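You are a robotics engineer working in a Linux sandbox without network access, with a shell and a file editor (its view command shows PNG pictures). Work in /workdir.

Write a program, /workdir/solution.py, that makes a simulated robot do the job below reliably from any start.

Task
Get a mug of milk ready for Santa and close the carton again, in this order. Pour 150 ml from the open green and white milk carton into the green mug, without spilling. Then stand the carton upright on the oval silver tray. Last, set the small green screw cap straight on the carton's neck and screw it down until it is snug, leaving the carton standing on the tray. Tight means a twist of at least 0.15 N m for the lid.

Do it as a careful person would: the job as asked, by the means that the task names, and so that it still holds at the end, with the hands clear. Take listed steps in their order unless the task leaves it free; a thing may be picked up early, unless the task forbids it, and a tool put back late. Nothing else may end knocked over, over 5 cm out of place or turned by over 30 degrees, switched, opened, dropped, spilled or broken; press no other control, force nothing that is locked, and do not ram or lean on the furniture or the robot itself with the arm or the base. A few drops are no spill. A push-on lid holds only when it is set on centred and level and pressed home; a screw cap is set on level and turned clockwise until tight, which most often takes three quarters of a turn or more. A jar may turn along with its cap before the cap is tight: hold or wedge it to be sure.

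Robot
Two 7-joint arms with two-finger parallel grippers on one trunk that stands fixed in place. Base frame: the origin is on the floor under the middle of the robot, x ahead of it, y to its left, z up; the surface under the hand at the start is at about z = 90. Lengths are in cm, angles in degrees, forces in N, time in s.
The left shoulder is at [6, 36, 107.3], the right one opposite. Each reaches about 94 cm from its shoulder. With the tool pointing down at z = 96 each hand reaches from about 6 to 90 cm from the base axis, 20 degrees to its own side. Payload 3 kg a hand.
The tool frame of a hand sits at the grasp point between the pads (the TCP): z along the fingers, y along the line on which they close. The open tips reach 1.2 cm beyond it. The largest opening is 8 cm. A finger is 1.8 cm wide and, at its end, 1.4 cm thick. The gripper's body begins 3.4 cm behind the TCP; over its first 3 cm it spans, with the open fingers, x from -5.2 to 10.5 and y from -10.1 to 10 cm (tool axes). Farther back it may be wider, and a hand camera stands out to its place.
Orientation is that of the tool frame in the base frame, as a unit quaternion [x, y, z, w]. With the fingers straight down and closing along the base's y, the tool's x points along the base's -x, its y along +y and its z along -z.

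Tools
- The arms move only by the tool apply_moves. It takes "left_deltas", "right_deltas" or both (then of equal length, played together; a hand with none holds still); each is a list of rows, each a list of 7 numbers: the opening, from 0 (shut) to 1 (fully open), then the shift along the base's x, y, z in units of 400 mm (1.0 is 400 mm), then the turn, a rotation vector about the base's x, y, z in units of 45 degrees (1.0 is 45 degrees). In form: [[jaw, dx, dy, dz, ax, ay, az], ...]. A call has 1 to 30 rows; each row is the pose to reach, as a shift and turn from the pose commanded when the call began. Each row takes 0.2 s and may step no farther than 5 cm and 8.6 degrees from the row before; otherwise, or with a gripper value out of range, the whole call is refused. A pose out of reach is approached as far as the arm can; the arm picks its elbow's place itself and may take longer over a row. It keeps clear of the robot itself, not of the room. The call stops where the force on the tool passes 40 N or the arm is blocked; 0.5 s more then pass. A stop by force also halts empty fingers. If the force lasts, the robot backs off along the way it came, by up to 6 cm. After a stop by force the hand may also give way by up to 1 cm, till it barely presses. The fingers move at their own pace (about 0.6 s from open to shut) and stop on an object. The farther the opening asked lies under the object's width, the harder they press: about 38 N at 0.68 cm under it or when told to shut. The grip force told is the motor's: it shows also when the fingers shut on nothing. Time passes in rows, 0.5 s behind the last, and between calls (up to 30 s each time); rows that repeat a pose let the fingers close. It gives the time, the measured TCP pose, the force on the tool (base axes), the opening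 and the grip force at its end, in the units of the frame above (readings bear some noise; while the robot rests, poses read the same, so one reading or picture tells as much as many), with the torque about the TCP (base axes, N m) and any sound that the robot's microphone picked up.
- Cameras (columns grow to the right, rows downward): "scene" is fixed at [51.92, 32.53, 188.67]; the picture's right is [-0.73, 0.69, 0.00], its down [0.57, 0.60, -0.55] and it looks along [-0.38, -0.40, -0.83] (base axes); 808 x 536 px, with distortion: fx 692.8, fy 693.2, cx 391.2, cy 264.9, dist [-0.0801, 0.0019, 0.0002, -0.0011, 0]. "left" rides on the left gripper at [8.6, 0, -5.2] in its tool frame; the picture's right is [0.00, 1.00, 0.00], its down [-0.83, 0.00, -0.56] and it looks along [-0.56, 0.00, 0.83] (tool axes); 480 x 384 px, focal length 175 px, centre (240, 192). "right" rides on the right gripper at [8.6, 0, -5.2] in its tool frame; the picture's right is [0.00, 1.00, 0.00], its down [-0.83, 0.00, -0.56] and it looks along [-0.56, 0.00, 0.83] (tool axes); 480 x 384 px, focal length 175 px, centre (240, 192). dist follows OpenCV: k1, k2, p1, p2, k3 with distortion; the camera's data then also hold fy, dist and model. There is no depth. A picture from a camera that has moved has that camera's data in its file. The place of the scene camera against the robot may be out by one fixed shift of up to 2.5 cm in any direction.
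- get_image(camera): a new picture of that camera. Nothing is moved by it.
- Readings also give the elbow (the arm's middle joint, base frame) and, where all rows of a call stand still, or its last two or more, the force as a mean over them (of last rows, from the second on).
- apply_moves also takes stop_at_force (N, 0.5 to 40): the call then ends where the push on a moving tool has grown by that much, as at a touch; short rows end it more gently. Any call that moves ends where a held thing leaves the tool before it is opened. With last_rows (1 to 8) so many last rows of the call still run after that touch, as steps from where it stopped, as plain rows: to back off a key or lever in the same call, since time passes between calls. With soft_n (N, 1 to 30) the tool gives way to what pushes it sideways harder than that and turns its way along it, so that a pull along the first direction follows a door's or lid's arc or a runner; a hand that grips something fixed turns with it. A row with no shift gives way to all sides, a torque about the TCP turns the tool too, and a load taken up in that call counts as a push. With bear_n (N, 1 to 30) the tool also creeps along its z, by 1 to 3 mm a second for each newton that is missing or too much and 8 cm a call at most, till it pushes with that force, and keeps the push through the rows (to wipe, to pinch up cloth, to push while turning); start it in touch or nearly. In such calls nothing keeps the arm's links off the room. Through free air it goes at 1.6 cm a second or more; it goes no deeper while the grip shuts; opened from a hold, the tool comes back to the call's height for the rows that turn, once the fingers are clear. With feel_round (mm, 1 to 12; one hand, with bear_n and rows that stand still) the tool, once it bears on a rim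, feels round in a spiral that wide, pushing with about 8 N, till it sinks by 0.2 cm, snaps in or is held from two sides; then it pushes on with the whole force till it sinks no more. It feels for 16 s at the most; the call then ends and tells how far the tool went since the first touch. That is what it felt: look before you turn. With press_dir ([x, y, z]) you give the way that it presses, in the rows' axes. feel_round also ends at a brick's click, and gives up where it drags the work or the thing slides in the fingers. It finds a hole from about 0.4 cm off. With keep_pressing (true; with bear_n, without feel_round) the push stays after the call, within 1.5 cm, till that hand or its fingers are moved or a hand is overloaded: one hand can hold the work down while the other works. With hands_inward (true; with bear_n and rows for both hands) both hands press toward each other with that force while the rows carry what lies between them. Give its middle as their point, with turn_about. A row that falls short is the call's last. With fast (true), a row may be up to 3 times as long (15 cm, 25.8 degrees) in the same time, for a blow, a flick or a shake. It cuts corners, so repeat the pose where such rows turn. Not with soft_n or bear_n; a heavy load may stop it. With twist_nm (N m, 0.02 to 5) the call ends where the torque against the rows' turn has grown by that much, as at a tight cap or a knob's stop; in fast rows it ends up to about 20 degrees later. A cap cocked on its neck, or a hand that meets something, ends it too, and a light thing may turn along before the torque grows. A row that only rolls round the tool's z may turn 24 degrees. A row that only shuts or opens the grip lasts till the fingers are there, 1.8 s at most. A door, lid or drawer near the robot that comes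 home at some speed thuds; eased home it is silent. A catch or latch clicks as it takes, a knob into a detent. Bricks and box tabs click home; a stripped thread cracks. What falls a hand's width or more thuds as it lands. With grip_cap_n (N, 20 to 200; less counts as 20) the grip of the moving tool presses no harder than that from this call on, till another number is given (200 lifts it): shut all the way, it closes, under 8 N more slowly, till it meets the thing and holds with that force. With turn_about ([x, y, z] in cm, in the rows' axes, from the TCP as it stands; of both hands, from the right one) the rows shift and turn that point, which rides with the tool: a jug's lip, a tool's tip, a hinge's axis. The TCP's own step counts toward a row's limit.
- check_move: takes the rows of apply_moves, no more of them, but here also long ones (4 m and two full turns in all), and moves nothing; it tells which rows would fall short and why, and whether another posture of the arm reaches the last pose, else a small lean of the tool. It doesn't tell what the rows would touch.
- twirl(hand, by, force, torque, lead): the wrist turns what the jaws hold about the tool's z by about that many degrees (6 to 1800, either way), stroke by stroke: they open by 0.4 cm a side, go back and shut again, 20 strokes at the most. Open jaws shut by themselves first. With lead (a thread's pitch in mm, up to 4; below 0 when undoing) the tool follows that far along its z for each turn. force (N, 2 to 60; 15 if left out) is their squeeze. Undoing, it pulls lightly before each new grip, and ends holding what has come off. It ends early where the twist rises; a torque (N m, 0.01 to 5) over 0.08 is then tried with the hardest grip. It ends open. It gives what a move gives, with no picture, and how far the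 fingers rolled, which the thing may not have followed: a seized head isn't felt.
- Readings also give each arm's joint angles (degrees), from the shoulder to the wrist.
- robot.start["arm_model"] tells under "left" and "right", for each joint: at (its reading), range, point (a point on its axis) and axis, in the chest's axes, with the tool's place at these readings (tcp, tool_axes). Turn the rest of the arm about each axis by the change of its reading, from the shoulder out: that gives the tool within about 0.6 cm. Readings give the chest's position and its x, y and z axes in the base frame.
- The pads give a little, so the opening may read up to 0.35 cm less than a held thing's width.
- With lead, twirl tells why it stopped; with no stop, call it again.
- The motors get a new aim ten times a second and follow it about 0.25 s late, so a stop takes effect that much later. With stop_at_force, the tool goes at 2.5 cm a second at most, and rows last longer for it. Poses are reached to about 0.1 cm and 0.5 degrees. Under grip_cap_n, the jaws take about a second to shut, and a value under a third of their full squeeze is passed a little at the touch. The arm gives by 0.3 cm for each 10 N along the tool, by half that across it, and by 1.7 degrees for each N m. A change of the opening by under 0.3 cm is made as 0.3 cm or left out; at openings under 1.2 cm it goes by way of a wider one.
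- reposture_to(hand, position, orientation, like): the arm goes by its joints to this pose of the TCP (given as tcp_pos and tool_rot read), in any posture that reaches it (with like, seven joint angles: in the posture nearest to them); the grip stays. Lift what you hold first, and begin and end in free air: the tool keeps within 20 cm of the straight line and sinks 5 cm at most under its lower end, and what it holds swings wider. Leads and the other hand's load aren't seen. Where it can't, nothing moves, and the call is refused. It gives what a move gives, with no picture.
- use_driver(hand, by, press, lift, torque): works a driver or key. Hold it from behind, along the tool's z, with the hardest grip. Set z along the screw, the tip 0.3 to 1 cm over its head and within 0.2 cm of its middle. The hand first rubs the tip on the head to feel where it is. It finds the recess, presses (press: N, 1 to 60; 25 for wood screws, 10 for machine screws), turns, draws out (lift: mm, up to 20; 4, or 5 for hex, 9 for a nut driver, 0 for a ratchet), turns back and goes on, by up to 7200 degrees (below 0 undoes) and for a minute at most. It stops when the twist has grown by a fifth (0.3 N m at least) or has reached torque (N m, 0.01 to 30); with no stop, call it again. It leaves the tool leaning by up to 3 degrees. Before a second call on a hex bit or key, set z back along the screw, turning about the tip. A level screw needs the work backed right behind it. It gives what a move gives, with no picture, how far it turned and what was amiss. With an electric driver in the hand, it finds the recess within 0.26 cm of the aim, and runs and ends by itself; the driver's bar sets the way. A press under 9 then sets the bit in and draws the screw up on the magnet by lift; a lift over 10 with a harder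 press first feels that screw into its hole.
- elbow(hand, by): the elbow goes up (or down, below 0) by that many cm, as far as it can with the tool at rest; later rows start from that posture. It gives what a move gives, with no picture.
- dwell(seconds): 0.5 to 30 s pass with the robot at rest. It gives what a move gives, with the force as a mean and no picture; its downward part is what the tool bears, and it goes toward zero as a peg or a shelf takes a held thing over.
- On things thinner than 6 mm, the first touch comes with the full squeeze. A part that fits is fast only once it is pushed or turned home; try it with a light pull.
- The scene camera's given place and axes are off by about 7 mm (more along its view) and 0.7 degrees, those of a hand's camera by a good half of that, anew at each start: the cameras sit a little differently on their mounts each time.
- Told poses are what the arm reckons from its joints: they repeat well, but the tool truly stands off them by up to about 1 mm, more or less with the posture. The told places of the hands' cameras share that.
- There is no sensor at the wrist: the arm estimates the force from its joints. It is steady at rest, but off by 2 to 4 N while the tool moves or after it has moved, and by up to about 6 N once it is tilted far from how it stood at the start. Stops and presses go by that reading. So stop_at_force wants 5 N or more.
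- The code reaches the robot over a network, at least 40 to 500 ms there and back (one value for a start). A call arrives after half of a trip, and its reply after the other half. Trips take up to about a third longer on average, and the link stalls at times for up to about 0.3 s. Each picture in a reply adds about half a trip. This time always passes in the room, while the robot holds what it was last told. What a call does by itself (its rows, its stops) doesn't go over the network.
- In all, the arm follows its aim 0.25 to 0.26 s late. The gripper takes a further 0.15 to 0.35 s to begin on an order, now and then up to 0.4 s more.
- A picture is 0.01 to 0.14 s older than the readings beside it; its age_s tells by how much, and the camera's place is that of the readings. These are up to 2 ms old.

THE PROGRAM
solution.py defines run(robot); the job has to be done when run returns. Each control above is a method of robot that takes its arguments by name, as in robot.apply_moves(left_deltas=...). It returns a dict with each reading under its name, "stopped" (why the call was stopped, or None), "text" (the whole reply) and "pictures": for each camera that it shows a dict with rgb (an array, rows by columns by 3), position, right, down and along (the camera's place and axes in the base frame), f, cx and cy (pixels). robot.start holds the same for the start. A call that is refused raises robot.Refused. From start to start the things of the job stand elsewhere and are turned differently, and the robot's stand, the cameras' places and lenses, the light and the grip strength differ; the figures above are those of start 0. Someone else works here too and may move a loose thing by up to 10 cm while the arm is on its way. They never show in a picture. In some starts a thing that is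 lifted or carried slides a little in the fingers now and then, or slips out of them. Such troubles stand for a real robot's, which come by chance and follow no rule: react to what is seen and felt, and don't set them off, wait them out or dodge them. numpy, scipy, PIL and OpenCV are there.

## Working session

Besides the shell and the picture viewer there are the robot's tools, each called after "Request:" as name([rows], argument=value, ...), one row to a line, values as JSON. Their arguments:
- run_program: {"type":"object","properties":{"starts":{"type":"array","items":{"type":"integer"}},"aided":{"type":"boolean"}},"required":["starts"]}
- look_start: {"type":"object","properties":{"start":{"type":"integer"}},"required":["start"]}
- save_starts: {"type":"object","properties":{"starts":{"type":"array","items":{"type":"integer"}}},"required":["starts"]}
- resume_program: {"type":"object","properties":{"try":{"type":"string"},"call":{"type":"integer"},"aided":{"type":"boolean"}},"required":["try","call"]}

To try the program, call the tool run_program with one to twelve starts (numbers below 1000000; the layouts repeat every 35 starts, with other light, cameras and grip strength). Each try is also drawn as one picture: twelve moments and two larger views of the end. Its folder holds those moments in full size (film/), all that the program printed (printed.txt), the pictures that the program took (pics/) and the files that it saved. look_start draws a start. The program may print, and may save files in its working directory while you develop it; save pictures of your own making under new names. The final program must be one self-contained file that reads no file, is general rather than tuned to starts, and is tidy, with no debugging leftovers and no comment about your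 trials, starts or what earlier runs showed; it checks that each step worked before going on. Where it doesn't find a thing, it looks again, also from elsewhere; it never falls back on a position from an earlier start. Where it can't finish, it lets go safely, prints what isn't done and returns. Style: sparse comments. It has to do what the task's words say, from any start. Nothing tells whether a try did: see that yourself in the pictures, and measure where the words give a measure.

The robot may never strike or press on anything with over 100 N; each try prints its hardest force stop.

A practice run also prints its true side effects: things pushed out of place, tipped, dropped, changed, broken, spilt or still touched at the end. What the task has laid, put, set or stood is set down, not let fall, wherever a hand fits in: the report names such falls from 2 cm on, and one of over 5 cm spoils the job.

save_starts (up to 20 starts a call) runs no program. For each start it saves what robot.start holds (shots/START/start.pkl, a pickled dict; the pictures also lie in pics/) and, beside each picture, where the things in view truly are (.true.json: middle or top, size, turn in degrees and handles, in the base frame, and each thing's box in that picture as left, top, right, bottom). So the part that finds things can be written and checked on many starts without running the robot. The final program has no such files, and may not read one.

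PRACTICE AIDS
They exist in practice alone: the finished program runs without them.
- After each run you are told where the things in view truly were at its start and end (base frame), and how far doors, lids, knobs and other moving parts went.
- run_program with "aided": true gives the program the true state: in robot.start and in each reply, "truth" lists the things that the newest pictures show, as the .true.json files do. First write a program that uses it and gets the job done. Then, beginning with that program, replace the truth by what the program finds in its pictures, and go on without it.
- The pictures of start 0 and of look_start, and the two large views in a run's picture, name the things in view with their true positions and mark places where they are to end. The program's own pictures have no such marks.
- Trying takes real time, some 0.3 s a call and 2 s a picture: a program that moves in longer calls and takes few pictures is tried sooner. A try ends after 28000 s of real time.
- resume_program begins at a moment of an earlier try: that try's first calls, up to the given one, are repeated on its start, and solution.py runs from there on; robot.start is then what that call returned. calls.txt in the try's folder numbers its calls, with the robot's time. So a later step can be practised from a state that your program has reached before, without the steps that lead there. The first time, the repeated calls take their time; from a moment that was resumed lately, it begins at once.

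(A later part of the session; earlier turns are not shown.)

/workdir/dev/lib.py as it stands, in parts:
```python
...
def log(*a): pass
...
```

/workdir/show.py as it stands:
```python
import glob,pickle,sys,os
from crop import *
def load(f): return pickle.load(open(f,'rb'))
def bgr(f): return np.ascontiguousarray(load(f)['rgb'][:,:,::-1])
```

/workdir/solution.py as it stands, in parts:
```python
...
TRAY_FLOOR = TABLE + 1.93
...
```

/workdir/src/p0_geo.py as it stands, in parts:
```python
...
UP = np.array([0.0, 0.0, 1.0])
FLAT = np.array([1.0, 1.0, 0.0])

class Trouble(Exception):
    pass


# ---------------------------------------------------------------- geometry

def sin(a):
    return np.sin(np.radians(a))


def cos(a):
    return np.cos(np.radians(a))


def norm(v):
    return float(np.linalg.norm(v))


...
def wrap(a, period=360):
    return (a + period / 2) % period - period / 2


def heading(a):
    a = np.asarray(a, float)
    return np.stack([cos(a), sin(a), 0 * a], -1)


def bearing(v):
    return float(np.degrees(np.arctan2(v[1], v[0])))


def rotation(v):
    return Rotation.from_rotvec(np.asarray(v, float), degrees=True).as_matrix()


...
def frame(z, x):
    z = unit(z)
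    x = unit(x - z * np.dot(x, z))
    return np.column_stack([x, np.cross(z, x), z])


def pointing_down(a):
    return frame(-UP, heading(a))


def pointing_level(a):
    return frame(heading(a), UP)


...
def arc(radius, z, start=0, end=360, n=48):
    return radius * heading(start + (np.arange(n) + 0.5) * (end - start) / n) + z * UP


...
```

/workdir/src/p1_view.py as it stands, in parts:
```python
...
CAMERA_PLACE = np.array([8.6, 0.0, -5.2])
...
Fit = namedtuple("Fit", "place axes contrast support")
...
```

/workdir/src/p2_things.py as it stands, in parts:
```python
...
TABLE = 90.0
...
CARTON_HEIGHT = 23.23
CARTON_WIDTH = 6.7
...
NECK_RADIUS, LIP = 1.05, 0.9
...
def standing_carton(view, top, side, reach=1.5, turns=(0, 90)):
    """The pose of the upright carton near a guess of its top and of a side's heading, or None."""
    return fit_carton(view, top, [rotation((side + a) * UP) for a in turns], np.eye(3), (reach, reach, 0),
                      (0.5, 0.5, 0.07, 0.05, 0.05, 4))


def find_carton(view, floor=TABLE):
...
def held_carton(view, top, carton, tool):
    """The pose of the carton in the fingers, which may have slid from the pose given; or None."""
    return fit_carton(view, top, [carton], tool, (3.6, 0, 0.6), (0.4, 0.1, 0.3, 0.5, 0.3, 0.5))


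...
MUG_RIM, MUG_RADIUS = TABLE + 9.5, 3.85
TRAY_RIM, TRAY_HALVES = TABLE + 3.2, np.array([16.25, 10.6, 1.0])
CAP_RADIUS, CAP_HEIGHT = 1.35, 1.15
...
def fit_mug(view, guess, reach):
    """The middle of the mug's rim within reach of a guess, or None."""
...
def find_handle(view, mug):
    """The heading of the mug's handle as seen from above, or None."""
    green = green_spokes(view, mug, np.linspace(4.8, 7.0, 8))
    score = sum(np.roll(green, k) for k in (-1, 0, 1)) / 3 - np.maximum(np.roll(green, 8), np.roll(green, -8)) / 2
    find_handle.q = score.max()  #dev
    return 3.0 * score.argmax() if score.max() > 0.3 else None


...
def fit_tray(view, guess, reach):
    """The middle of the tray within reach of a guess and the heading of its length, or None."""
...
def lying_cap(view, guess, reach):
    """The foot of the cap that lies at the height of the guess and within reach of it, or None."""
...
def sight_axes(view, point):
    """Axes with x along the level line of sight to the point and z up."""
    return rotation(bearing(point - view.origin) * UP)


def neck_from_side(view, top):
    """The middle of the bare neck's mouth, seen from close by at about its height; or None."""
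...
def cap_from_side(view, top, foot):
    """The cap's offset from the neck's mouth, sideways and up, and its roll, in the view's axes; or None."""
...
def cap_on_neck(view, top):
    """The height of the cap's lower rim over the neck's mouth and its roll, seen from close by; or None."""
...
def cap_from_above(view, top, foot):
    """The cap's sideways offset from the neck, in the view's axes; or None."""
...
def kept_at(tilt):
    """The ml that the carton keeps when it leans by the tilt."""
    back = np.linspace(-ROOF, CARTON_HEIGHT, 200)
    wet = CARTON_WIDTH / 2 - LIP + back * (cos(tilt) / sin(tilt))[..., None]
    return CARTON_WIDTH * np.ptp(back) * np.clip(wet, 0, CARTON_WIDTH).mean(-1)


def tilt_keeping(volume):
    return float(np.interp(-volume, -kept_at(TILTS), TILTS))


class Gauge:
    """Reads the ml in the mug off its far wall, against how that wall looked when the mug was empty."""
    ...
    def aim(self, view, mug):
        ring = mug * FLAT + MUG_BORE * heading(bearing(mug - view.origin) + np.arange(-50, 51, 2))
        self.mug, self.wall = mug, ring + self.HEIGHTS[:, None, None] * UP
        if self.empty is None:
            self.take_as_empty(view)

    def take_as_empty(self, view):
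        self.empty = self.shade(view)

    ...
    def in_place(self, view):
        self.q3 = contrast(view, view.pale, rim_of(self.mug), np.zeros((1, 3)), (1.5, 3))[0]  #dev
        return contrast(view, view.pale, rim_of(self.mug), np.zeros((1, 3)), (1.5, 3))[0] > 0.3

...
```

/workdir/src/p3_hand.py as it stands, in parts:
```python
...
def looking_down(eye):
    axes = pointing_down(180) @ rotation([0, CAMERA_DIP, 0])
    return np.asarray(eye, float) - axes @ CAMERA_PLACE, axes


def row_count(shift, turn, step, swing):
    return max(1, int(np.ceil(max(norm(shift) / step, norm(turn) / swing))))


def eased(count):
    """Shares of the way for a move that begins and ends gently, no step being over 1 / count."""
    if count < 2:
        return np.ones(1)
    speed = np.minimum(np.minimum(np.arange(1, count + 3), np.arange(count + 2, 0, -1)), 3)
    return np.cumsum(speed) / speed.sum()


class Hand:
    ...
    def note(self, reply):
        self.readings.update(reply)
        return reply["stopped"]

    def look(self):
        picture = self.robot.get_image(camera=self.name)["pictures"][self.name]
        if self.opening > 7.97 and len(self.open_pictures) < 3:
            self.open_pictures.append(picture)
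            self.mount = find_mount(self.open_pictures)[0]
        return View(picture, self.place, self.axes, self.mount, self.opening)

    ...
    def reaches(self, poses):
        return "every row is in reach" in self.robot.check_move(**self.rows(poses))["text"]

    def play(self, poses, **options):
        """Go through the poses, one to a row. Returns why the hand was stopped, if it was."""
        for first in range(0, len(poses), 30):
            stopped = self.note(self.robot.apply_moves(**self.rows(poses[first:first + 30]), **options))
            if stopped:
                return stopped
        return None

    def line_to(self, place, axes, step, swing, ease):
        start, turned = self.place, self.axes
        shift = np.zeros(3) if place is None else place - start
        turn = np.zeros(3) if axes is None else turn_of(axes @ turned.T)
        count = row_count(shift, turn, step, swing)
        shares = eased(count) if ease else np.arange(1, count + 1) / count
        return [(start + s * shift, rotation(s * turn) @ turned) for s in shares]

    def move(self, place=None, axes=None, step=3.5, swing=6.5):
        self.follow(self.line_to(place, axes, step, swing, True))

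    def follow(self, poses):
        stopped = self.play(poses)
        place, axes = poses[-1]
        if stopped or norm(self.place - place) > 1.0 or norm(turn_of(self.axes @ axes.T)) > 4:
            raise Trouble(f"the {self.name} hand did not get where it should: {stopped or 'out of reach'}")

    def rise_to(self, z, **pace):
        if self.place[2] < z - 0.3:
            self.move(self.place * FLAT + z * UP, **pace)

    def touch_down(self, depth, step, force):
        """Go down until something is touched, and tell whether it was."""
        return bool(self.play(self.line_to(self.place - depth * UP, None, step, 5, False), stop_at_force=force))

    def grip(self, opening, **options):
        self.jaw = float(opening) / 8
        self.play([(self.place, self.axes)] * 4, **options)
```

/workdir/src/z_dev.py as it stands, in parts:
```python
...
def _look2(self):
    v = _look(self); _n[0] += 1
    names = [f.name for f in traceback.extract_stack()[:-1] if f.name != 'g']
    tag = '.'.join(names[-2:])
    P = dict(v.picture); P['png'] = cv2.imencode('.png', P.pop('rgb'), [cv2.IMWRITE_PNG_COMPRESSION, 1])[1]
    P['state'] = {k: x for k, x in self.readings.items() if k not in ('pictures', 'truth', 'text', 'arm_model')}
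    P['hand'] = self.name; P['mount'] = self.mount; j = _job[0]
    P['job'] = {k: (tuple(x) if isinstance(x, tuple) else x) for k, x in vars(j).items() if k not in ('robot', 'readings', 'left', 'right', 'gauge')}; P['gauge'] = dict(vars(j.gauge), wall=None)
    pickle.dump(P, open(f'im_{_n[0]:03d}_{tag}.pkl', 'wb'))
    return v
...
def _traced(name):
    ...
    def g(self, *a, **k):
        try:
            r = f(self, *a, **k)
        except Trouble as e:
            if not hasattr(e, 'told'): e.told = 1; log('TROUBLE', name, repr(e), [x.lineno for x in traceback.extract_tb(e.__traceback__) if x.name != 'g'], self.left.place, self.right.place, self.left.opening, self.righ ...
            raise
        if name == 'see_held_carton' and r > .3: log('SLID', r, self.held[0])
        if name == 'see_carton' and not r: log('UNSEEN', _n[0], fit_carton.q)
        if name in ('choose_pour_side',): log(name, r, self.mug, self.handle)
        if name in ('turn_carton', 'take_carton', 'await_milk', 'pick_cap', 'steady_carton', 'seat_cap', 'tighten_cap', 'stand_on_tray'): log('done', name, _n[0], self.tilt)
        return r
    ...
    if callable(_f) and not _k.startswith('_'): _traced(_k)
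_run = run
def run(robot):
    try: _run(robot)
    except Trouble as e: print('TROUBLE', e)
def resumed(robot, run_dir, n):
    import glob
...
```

```bash
cd /workdir && python3 - <<'E'
p=open('src/p0_geo.py').read()
p=p.replace('''class Trouble(Exception):
    pass
''','''class Trouble(Exception):
    pass


class Lost(Trouble):
    """A thing is not where it was expected."""


class Dropped(Trouble):
    """A held thing has left the fingers."""
''')
open('src/p0_geo.py','w').write(p)
p=open('src/p3_hand.py').read()
p=p.replace('''            if stopped:
                return stopped
''','''            if stopped and "left the tool" in stopped:
                raise Dropped(f"what the {self.name} hand held slipped out")
            if stopped:
                return stopped
''')
open('src/p3_hand.py','w').write(p)
E
cat > src/p4_job.py <<'E'


# ---------------------------------------------------------------- the job

WANTED, WET_EDGE = 150.0, 5.0
TWIST = 0.3
LEFT_SHOULDER = np.array([6.0, 36.0, 0.0])
CARRY_HEIGHT = TABLE + 13
POUR_DEPTH, HOLD_DEPTH, GRIP_INSET = 7.8, 8.4, 0.6
FIRST_TILT, LAST_TILT, LIP_SHORT = 45.0, 118.0, 1.5
HOLD_SIDE, CAP_HEADING, CAP_LEAN = -100.0, 170.0, 14.0
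SEATED, SCREWED_DOWN = -0.3, -0.6

TABLE_LOOKOUTS = [(31, 2, 145), (31, 14, 143), (31, -8, 143), (38, 4, 140)]
TRAY_LOOKOUTS = [(33, -35, 146), (38, -44, 146), (31, -26, 146)]
CAP_LOOKOUTS = [(31, -20, 138), (31, -8, 138), (38, -36, 140), (24, -40, 140)]
MUG_LOOKOUTS = [(-6, -14, 136), (-10, -6, 142), (0, -20, 140)]
LEFT_REST = np.array([42.0, 3.0, 120.0]), pointing_level(-110)
RIGHT_REST = np.array([38.0, -28.0, 135.0]), pointing_down(240)

# Spheres that fill a hand, in the tool frame: x, y, z, radius.
HAND_BULK = np.array([(x, y, -5.0, 1.7) for x in (-3.5, 0) for y in (-8.4, -4, 0, 4, 8.4)]
                     + [(0, y, z, 1.1) for y, z in ((-3.5, 0), (3.5, 0), (-4.5, -2), (4.5, -2))]
                     + [(8.4, 0, -5.4, 2.3), (4.5, 0, -6.5, 2.3)] + [(0, 0, z, 5.0) for z in (-12, -18, -24)])


def side_near(carton, wanted):
    return wanted + wrap(bearing(carton.axes[:, 0]) - wanted, 90)


def pour_pose(mug, side, tilt, mouth):
    """The left hand's pose for a tilt of the carton, given its mouth in the tool frame."""
    ahead, onward = heading(side), heading(side - 90)
    axes = frame(ahead, UP * cos(tilt) + onward * sin(tilt))
    lowest = np.interp(tilt, (FIRST_TILT, 65), (CARRY_HEIGHT, MUG_RIM - 2))
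    height = max(lowest + CARTON_HEIGHT * cos(tilt) + 2.55 * sin(tilt), MUG_RIM + 4.5)
    lip = mug * FLAT - (LIP_SHORT + 0.15 * max(0, 60 - tilt)) * onward - 0.6 * ahead + height * UP
    return lip - LIP * (onward * cos(tilt) - UP * sin(tilt)) - axes @ mouth, axes


def watch_poses(mug, side):
    """A pose on the way to the watch over the mug, and the watch itself."""
    gaze, across = heading(side + 150), heading(side + 60)
    axes = frame(gaze * sin(25) - UP * cos(25) + 0.25 * across, across)
    place = mug - 8.5 * gaze + 11 * UP - axes @ CAMERA_PLACE
    return (place - 8 * gaze + 15 * UP, axes), (place, axes)


def cap_grasp(turn):
    """The right hand's offset from the foot of the lying cap, and its axes."""
    return 1.6 * UP - 0.25 * heading(turn), pointing_down(turn) @ rotation([0, CAP_LEAN, 0])


def trend(times, values):
    """The last value and the slope of a line through the samples that one stray sample does not upset."""
    t, v = np.array(times), np.array(values)
    a, b = np.triu_indices(len(t), 1)
    slope = np.median((v[b] - v[a]) / (t[b] - t[a]))
    return np.median(v + slope * (t[-1] - t)), slope


class Job:
    def __init__(self, robot):
        self.robot, self.readings = robot, dict(robot.start)
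        self.left, self.right = (Hand(robot, self.readings, name) for name in ("left", "right"))
        self.carton = self.mug = self.handle = self.tray = self.cap = None
        self.held = self.held_cap = self.cap_turn = None
        self.side = self.watch = None
        self.tilt = self.poured = 0.0
        self.gauge = Gauge()
        self.floor = TABLE

    # ---- finding things

    def find_tray(self):
        for eye in TRAY_LOOKOUTS:
            self.right.move(*looking_down(eye))
            view = self.right.look()
            self.tray = fit_tray(view, view.origin, 20)
            if self.tray:
                return
        raise Trouble("the tray was not found")

    def survey(self):
        self.left.rise_to(135)
        for eye in TABLE_LOOKOUTS:
            self.left.move(*looking_down(eye))
            view = self.left.look()
            self.carton, mug = find_carton(view), fit_mug(view, view.origin, 30)
            if mug is not None:
                self.left.move(*looking_down(mug * FLAT + 131 * UP))
                view = self.left.look()
                if self.see_mug(view, mug):
                    self.handle = find_handle(view, self.mug)
            if self.carton and self.mug is not None:
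                return
        raise Trouble("the mug was not found" if self.carton else "the carton was not found")

    def see_mug(self, view, guess):
        mug = fit_mug(view, guess, 13)
        self.mug = self.mug if mug is None else mug
        return mug is not None

    def see_carton(self, view):
        fit = standing_carton(view, self.carton.place, bearing(self.carton.axes[:, 0]))
        self.carton = fit or self.carton
        return fit is not None

    def expect_carton(self):
        if not self.see_carton(self.left.look()):
            raise Lost("the carton is not where it was")

    def see_held_carton(self):
        """Update where the carton sits in the left hand."""
        place, axes = self.left.place, self.left.axes
        if self.left.opening < CARTON_WIDTH - 1:
            raise Dropped("the carton slipped out of the hand")
        mouth, attitude = self.held
        fit = held_carton(self.left.look(), place + axes @ mouth, axes @ attitude, axes)
        if fit:
            self.held = (fit.place - place) @ axes, attitude
        if not fit or norm(self.held[0] - mouth) > .3: log('SLID' if fit else 'HELD UNSEEN', self.held[0])  #dev

    # ---- handling the carton

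    def grip_carton(self):
        self.left.grip(0)
        if abs(self.left.opening - CARTON_WIDTH) > 0.6:
            self.left.grip(8)
            raise Lost("the fingers missed the carton")
        place, axes = self.left.place, self.left.axes
        self.held = (self.carton.place - place) @ axes, axes.T @ self.carton.axes

    def carton_mouth(self):
        return self.left.place + self.left.axes @ self.held[0]

    def raise_carton(self):
        self.left.rise_to(self.left.place[2] + CARRY_HEIGHT + CARTON_HEIGHT - self.carton_mouth()[2], step=2)

    def carry_carton(self, spot, side):
        axes = pointing_level(side)
        self.left.move(spot * FLAT + (CARRY_HEIGHT + CARTON_HEIGHT) * UP - axes @ self.held[0], axes, step=2.5, swing=4)
        self.see_held_carton()

    def lower_carton(self):
        """Lower the upright carton until it stands. Returns how far over the expected floor that is."""
        def gap():
            return self.carton_mouth()[2] - CARTON_HEIGHT - self.floor

        if gap() > 3.0:
            self.left.move(self.left.place - (gap() - 2.5) * UP, step=1.5)
        for _ in range(3):
            if self.left.touch_down(max(gap(), 0) + 0.8, 0.25, 8):
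                return gap()
        raise Trouble("the carton found nothing to stand on")

    def release_carton(self):
        top = self.carton_mouth() * FLAT + (self.floor + CARTON_HEIGHT) * UP
        self.carton = Fit(top, rotation(bearing((self.left.axes @ self.held[1])[:, 0]) * UP), 0, 0)
        self.held = None
        self.left.grip(8)

    def draw_back(self):
        """Draw the open left hand away from the carton."""
        way = self.left.axes[:, 2]
        self.left.move(self.left.place - max(7.5 - (self.carton.place - self.left.place) @ way, 0) * way, step=1.5)

    def leave_carton(self):
        self.release_carton()
        self.draw_back()
        self.left.move(*LEFT_REST)

    def close_in(self, side, depth, stages):
        """Bring the level hand round the carton, by stages of (back, up) from its top, and grip it."""
        for back, up in stages:
            side = side_near(self.carton, side)
            self.left.move(self.carton.place - back * heading(side) + up * UP, pointing_level(side))
            self.expect_carton()
        side, top = side_near(self.carton, side), self.carton.place
        self.left.move(top - 6.5 * heading(side) - depth * UP, pointing_level(side))
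        view = self.left.look()
        if neck_from_side(view, top) is None and not standing_carton(view, top, side, 0.3):
            raise Lost("the carton is not where it was")
        self.left.move(top - GRIP_INSET * heading(side) - depth * UP, step=1.5)
        self.grip_carton()

    def can_take_from(self, side):
        top, way = self.carton.place, heading(side)
        stages = [top - back * way + up * UP for back, up in ((12, 12), (12, 4), (9, -8), (0, -8))]
        return (side < bearing(top - LEFT_SHOULDER) - 22
                and self.left.reaches([(place, pointing_level(side)) for place in stages]))

    def turn_carton(self, wanted):
        """Turn the carton on its spot so that a side faces the arm."""
        side = wanted
        for up in (14, 4):
            side = side_near(self.carton, side)
            self.left.move(self.carton.place + up * UP, pointing_down(side - 90))
            self.expect_carton()
        self.left.move(self.carton.place - 2.9 * UP, pointing_down(side_near(self.carton, side) - 90), step=1.5)
        self.grip_carton()
        self.left.move(self.left.place + 0.6 * UP)
        self.left.move(axes=pointing_down(wanted - 90), swing=4)
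        self.lower_carton()
        self.release_carton()
        self.left.move(self.left.place + 14 * UP)
        self.expect_carton()

    def take_carton(self):
        side = side_near(self.carton, -95)
        if not self.can_take_from(side):
            side = np.clip(bearing(self.carton.place - LEFT_SHOULDER) - 55, -130, -100)
            self.turn_carton(side)
        self.left.move(self.carton.place - 10 * heading(side) + 14 * UP, pointing_level(side))
        self.close_in(side, POUR_DEPTH, [(10, 7), (7, -2)])
        for _ in range(4):
            self.left.move(self.left.place + 3 * UP, step=1)
            self.see_held_carton()
            if self.held[0][0] > POUR_DEPTH - 0.8:
                return
            self.lower_carton()
            self.release_carton()
            self.left.move(self.left.place * FLAT + (self.carton.place[2] - POUR_DEPTH) * UP, step=1)
            self.grip_carton()
        raise Trouble("the carton keeps sliding in the fingers")

    def fetch_carton(self):
        self.right.rise_to(137)
        self.find_tray()
        for _ in range(5):
            self.survey()
            try:
                self.take_carton()
                return
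            except (Lost, Dropped):
                self.held = None
                self.left.grip(8)
                self.draw_back()
        raise Trouble("the carton could not be picked up")

    # ---- pouring

    def bring_to_mug(self):
        """Hold the carton beside the mug, from a side that both arms reach and that is clear of the handle."""
        easiest = np.clip(-90 - self.mug[1], -115, -88)
        for shift in sorted(range(-36, 37, 3), key=abs):
            side = easiest + shift
            if self.handle is not None and abs(wrap(self.handle - side - 132)) < 27:
                continue
            poses = [pour_pose(self.mug, side, tilt, self.held[0]) for tilt in (0, 40, 70, 90, 105)]
            if not self.left.reaches(poses):
                continue
            self.left.move(*poses[0], step=2.5, swing=4)
            self.see_held_carton()
            self.side = side
            self.tilt_to(FIRST_TILT)
            if self.right.reaches([RIGHT_REST, *watch_poses(self.mug, side)]):
                log('side', side, shift, self.mug, self.handle)  #dev
                return
            log('right cannot', side)  #dev
            self.tilt_to(0)
        raise Trouble("the mug is out of reach")

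    def tilt_to(self, tilt, swing=3.0):
        count = row_count(0, tilt - self.tilt, 1, swing)
        tilts = self.tilt + (tilt - self.tilt) * (eased(count) if count > 3 else np.arange(1, count + 1) / count)
        poses = [pour_pose(self.mug, self.side, t, self.held[0]) for t in tilts]
        self.tilt = tilt
        self.left.follow(self.left.line_to(*poses[0], 3.5, 7, False) + poses[1:])

    def take_up_watch(self):
        self.right.move(*RIGHT_REST)
        mug, self.watch = self.mug, watch_poses(self.mug, self.side)
        for pose in self.watch:
            self.right.move(*pose)
            view = self.right.look()
            if not self.see_mug(view, mug) or norm(self.mug - mug) > 1.2:
                self.mug = mug
                raise Lost("the mug is not where it was")
        self.gauge.aim(view, self.mug)

    def leave_mug(self):
        if self.tilt > FIRST_TILT:
            self.tilt_to(FIRST_TILT)
        if self.watch:
            near, self.watch = self.watch[0], None
            self.right.move(*near)
            self.right.move(*RIGHT_REST)
        if self.tilt > 0:
            self.tilt_to(0)

    def find_mug_again(self):
        for eye in MUG_LOOKOUTS:
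            pose = looking_down(self.mug * FLAT + eye)
            if self.right.reaches([pose]):
                self.right.move(*pose)
                if self.see_mug(self.right.look(), self.mug):
                    self.right.move(*RIGHT_REST)
                    return
        raise Trouble("the mug was not found again")

    def look_into_mug(self):
        view = self.right.look()
        if not self.gauge.in_place(view):
            raise Lost("the mug is not where it was")
        return view

    def let_out(self, volume):
        """Tilt on by as much as lets that many more ml over the lip."""
        if self.tilt >= LAST_TILT:
            raise Trouble("the carton is empty")
        self.tilt_to(np.clip(tilt_keeping(kept_at(self.tilt) - volume), self.tilt - 4, self.tilt + 5), swing=1.5)

    def await_milk(self):
        """Tilt in steps until milk falls into the mug."""
        view = self.look_into_mug()
        before = self.gauge.volume(view)
        while True:
            last, tilt = view, self.tilt
            if before == 0:
                self.gauge.take_as_empty(view)
            self.let_out(20 if before else 35)
            view = self.look_into_mug()
            splashed, volume = self.gauge.splashed(last, view), self.gauge.volume(view)
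            log('wait', self.tilt, self.gauge.q2, volume, self.gauge.q, self.gauge.q3)  #dev
            if splashed or volume > before + 4:
                return
            if self.tilt > 70 and self.tilt // 5 != tilt // 5:
                self.see_held_carton()

    def run_milk(self):
        """Keep the milk running, ever more slowly, until it is about to reach the mark."""
        times, volumes = [], []
        while True:
            times.append(self.readings["time"])
            volumes.append(self.gauge.volume(self.look_into_mug()))
            period, volume, rate = 1.0, volumes[-1], 2.0
            if len(times) > 2:
                period = times[-1] - times[-2]
                recent = max(4, int(4.5 / period) + 1)
                volume, rate = trend(times[-recent:], volumes[-recent:])
            log('flow', self.tilt, volumes[-1], volume, rate, self.gauge.q, self.gauge.q3)  #dev
            if volume + max(rate, 0) * (0.3 + period) >= WANTED + WET_EDGE:
                return
            wanted_rate = np.clip((WANTED - volume) / 6, 2.5, 6)
            self.let_out((2 * wanted_rate - max(rate, 0)) * period)

    def stop_milk(self):
        self.tilt_to(max(min(tilt_keeping(kept_at(self.tilt) + 110), self.tilt - 3), FIRST_TILT), swing=4)

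    def fill_mug(self):
        for _ in range(4):
            try:
                self.await_milk()
                self.run_milk()
            finally:
                self.stop_milk()
            self.left.note(self.robot.dwell(seconds=3))
            self.poured = self.gauge.volume(self.look_into_mug())
            log('rest', self.tilt, self.poured, self.gauge.q)  #dev
            if self.poured > WANTED - 7:
                return

    def pour(self):
        self.raise_carton()
        for _ in range(5):
            self.bring_to_mug()
            try:
                self.take_up_watch()
                self.fill_mug()
            except Lost:
                self.leave_mug()
                self.find_mug_again()
                continue
            self.leave_mug()
            print(f"The mug holds about {self.poured:.0f} ml.")
            return
        raise Trouble("the mug does not stay in its place")

    # ---- the tray

    def tray_spot(self):
        """A little off the tray's middle, on the robot's side, where the hands have room."""
        middle, length = self.tray
        return (middle + 4 * heading(90 + wrap(length - 90, 180))) * FLAT

    def tray_share(self, points):
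        """How far out on the tray the points are: 0 in its middle, 1 on its rim."""
        middle, length = self.tray
        return np.linalg.norm((points - middle) @ rotation(length * UP) * FLAT / TRAY_HALVES, axis=-1)

    def stand_on_tray(self):
        for _ in range(4):
            self.find_tray()
            for back in (14, 0):
                self.carry_carton(self.tray_spot() - back * heading(HOLD_SIDE), HOLD_SIDE)
                tray = fit_tray(self.right.look(), self.tray[0], 12)
                log('tray', back, tray and tray[0] - self.tray[0], fit_tray.q)  #dev
                if tray and norm(tray[0] - self.tray[0]) > 1.5:
                    self.tray = tray
            if norm(self.carton_mouth() * FLAT - self.tray_spot()) < 1.5:
                self.floor = TRAY_FLOOR
                gap = self.lower_carton()
                log('stood', gap)  #dev
                if abs(gap) < 0.6:
                    self.leave_carton()
                    return
                self.floor = TABLE
                self.raise_carton()
            self.carry_carton(self.tray_spot() - 25 * heading(HOLD_SIDE), HOLD_SIDE)
        raise Trouble("the carton did not come to stand on the tray")

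    # ---- the cap

    def find_cap(self):
        for eye in CAP_LOOKOUTS:
            self.right.move(*looking_down(eye))
            view = self.right.look()
            for floor in (TABLE, TRAY_FLOOR):
                cap = lying_cap(view, view.origin * FLAT + floor * UP, 25)
                if cap is not None and (self.tray_share(cap) < 1) == (floor > TABLE):
                    self.cap = cap
                    return
        raise Trouble("the cap was not found")

    def room_for(self, turn):
        """The least gap between the hand that comes down on the cap and the carton, the mug and the tray's rim."""
        offset, axes = cap_grasp(turn)
        points, radii = self.cap + offset + HAND_BULK[:, :3] @ axes.T, HAND_BULK[:, 3]
        rim = self.tray[0] + (arc(0.95, 0.3) * TRAY_HALVES) @ rotation(self.tray[1] * UP).T
        posts = [(self.carton.place, 4.5), (self.mug, 6.0)] + [(point, 0.6) for point in rim]
        return min(np.min(np.linalg.norm((points - top) * FLAT, axis=1) - radii - radius, initial=9.0,
                          where=points[:, 2] - radii < top[2]) for top, radius in posts)

    def hover_over_cap(self, up, reach):
        offset, axes = cap_grasp(self.cap_turn)
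        self.right.move(self.cap + offset + up * UP, axes)
        cap = lying_cap(self.right.look(), self.cap, reach)
        if cap is None:
            raise Lost("the cap is not where it was")
        self.cap = cap

    def pick_cap(self, turn):
        """Pick the cap up with the hand at that heading, and tell whether the way down was free."""
        self.cap_turn = turn
        offset, axes = cap_grasp(turn)
        self.hover_over_cap(32, 3)
        if not self.right.reaches([(self.cap + offset + up * UP, axes) for up in (20, 10, 0)]):
            return False
        self.hover_over_cap(12, 2)
        self.right.grip(5.0)
        if self.right.touch_down(8.5, 0.5, 9):
            return False
        self.hover_over_cap(3.5, 1)
        self.right.move(self.cap + offset + 3.2 * UP)
        if self.right.touch_down(3.2, 0.5, 9):
            return False
        self.right.grip(0, grip_cap_n=20)
        self.held_cap = (self.cap - self.right.place) @ self.right.axes
        self.move_cap(self.cap + 4 * UP, step=1)
        return True

    def fetch_cap(self):
        self.find_cap()
        log('cap', self.cap, [round(float(self.room_for(t)), 1) for t in range(135, 361, 45)])  #dev
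        for turn in sorted(range(135, 361, 15), key=lambda turn: abs(turn - 270) % 45 * 10 + abs(turn - 270)):
            if self.room_for(turn) > 1.0:
                if self.pick_cap(turn):
                    return
                log('blocked', turn)  #dev
                self.right.rise_to(self.cap[2] + 34)
        raise Trouble("the hand finds no room to pick up the cap")

    def cap_foot(self):
        return self.right.place + self.right.axes @ self.held_cap

    def move_cap(self, foot, axes=None, **pace):
        axes = self.right.axes if axes is None else axes
        self.right.move(foot - axes @ self.held_cap, axes, **pace)
        if abs(self.right.opening - 2 * CAP_RADIUS) > 0.45:
            raise Dropped("the cap is not in the fingers")

    def bring_cap(self):
        self.move_cap(self.cap * FLAT + (self.carton.place[2] + 11) * UP)
        self.move_cap(self.cap_foot(), cap_grasp(CAP_HEADING)[1])
        self.move_cap(self.carton.place + 11 * UP)

    def find_carton_again(self):
        self.move_cap(self.carton.place + 18 * UP)
        view = self.right.look()
        for floor in (TRAY_FLOOR, TABLE):
            fit = find_carton(view, floor)
            if fit and (self.tray_share(fit.place) < 1) == (floor > TABLE):
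                self.carton, self.floor = fit, floor
                break
        self.move_cap(self.carton.place + 11 * UP)

    def steady_carton(self):
        for _ in range(4):
            if not self.see_carton(self.right.look()):
                self.find_carton_again()
            try:
                self.close_in(HOLD_SIDE, HOLD_DEPTH, [(16, 0), (9, -2)])
                return
            except Lost:
                self.draw_back()
                self.left.move(*LEFT_REST)
        raise Trouble("the carton could not be held on the tray")

    def line_up_cap(self, top):
        """Centre the cap just over the neck, as both cameras see it. Tells whether it was seen."""
        for _ in range(6):
            side_view, high_view = self.left.look(), self.right.look()
            seen = cap_from_side(side_view, top, self.cap_foot())
            if seen is None:
                return False
            sideways, gap, roll = seen
            across = cap_from_above(high_view, top, self.cap_foot() * FLAT + (top[2] + gap) * UP)
            ways = np.array([sight_axes(view, top)[:2, 1] for view in (side_view, high_view)])
            offset = np.r_[np.linalg.solve(ways, [sideways, across or 0]), gap]
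            log('line', sideways, across, gap, roll, cap_from_side.q)  #dev
            self.held_cap = (top + offset - self.right.place) @ self.right.axes
            if norm(offset[:2]) < 0.06 and gap < 0.5 and abs(roll) < 2.5:
                break
            level = rotation(-roll * (abs(roll) > 1.5) * sight_axes(side_view, top)[:, 0])
            self.move_cap(top + 0.3 * UP, level @ self.right.axes, step=0.5)
        return True

    def cap_is_under(self, height):
        seen = cap_on_neck(self.left.look(), self.carton.place)
        log('height', seen, cap_on_neck.q)  #dev
        return seen is not None and seen[0] < height and abs(seen[1]) <= 4

    def seat_cap(self):
        for attempt in range(5):
            if attempt % 2 == 0:
                self.move_cap(self.carton.place + 2.5 * UP, step=2)
                top = neck_from_side(self.left.look(), self.carton.place)
                log('neck', neck_from_side.q)  #dev
                if top is not None:
                    self.carton = self.carton._replace(place=top)
            self.move_cap(self.carton.place + 0.85 * UP, step=0.7)
            if self.line_up_cap(self.carton.place):
                self.right.touch_down(1.2, 0.1, 6)
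                if self.cap_is_under(SEATED):
                    return
        raise Trouble("the cap would not go onto the neck")

    def tighten_cap(self):
        grasp = self.cap_foot() * FLAT + (self.carton.place[2] + 0.95) * UP
        self.held_cap = None
        self.right.grip(4.0)
        self.right.move(grasp, pointing_down(bearing(self.right.axes[:, 0])), step=0.5, swing=4)
        self.right.grip(4.0, grip_cap_n=200)
        for _ in range(4):
            reply = self.robot.twirl(hand="right", by=300, force=15, torque=TWIST, lead=3)
            stopped = self.right.note(reply)
            log('twirl', stopped, reply['fingers rolled'], self.right.place - self.carton.place, reply['right_contact_force'], reply['right_torque'])  #dev
            self.right.grip(4.5)
            self.right.move(self.right.place * FLAT + (grasp[2] + 3) * UP, step=1)
            if self.cap_is_under(SCREWED_DOWN) and stopped and "torque asked for" in stopped:
                self.right.rise_to(grasp[2] + 14)
                return
            self.right.move(grasp - 0.15 * UP, step=1)
        raise Trouble("the cap did not get tight")

    def close_carton(self):
        for _ in range(5):
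            try:
                self.fetch_cap()
                self.bring_cap()
                self.steady_carton()
                self.seat_cap()
                break
            except (Lost, Dropped):
                self.held_cap = None
                self.right.grip(8)
                self.right.rise_to(self.carton.place[2] + 12)
                if self.held:
                    self.leave_carton()
        else:
            raise Trouble("the cap could not be brought to the neck")
        self.tighten_cap()
        if self.floor > TABLE and self.tray_share(self.carton.place) < 0.55:
            self.leave_carton()
        else:
            self.right.move(*RIGHT_REST)
            self.raise_carton()
            self.stand_on_tray()

    # ---- giving up

    def put_carton_back(self):
        if self.held:
            if self.carton_mouth()[2] - CARTON_HEIGHT > self.floor + 4:
                self.carry_carton(self.carton.place, HOLD_SIDE)
            self.lower_carton()
            self.leave_carton()

    def put_cap_back(self):
        if self.held_cap is not None:
            self.move_cap(self.cap * FLAT + (self.carton.place[2] + 11) * UP)
            self.move_cap(self.cap_foot(), cap_grasp(self.cap_turn)[1])
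            self.move_cap(self.cap + 2 * UP)
            self.right.touch_down(2.5, 0.25, 6)
        self.right.grip(5.0)
        self.right.rise_to(128)

    def clear_neck(self):
        self.right.rise_to(128)

    def let_go(self):
        for step in (self.leave_mug, self.clear_neck, self.put_carton_back, self.put_cap_back):
            try:
                step()
            except (Trouble, self.robot.Refused) as trouble:
                print(f"While letting go: {trouble}.")


def run(robot):
    job = Job(robot)
    steps = [("pick up the carton", job.fetch_carton), ("pour the milk", job.pour),
             ("stand the carton on the tray", job.stand_on_tray), ("screw the cap on", job.close_carton)]
    for done, (_, step) in enumerate(steps):
        try:
            step()
        except (Trouble, robot.Refused) as trouble:
            print(f"Stopped: {trouble}. Not done: {', '.join(name for name, _ in steps[done:])}.")
            job.let_go()
            return
    print("Done.")
E
python3 - <<'E'
p=open('/workdir/src/p2_things.py').read()
p=p.replace("TRAY_RIM, TRAY_HALVES = TABLE + 3.2,","TRAY_FLOOR, TRAY_RIM, TRAY_HALVES = TABLE + 1.93, TABLE + 3.2,")
open('/workdir/src/p2_things.py','w').write(p)
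p=open('/workdir/src/z_dev.py').read()
p=p.replace("        if name == 'see_held_carton' and r > .3: log('SLID', r, self.held[0])\n","").replace("        if name in ('choose_pour_side',): log(name, r, self.mug, self.handle)\n","")
p=p.replace('''_run = run
def run(robot):
    try: _run(robot)
    except Trouble as e: print('TROUBLE', e)
''','''_T = {}
class _Spy:
    def __init__(s, r): s.r = r; s.start = r.start; s.Refused = r.Refused
    def __getattr__(s, k):
        def f(**a):
            r = getattr(s.r, k)(**a)
            for t in r.get('truth') or []:
                n = t['name']; j = _job[0]
                if n in ('milk carton', 'mug', 'silver tray', 'lid'):
                    free = not (n == 'milk carton' and j.held) and not (n == 'lid' and j.held_cap is not None)
                    if n in _T and free and norm(np.array(t['centre']) - _T[n]['centre']) > .6: log('TRUTH', n, t['centre'], t['yaw'], t['tilt'])
                    _T[n] = t
            if r.get('stopped') and 'grown' not in r['stopped'] and k != 'twirl': log('STOP', r['stopped'][:110])
            return r
        return f
_run = run
def run(robot): _run(_Spy(robot))
''').replace("P['hand'] = self.name;","P['truth'] = dict(_T); P['hand'] = self.name;")
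open('/workdir/src/z_dev.py','w').write(p)
import numpy as np
exec(open('/workdir/src/p0_geo.py').read())
print((rotation([-14, 0, 0]) @ pointing_down(270)).round(3), (pointing_down(270) @ rotation([0, 14, 0])).round(3), (pointing_down(270) @ rotation([0, -14, 0])).round(3),sep='\n')
E
cat > src/x_nopour.py <<'E'
def _quick(self):
    for t in (60, 70): self.tilt_to(t); self.look_into_mug()
Job.fill_mug = _quick
E
sed -i 's/v.job=P/v.truth=P.get("truth"); v.job=P/' dev/lib.py
```

```text
[[-0.    -1.     0.   ]
 [-0.97   0.    -0.242]
 [ 0.242 -0.    -0.97 ]]
[[-0.    -1.    -0.   ]
 [-0.97   0.    -0.242]
 [ 0.242  0.    -0.97 ]]
[[-0.    -1.     0.   ]
 [-0.97   0.     0.242]
 [-0.242  0.    -0.97 ]]
```

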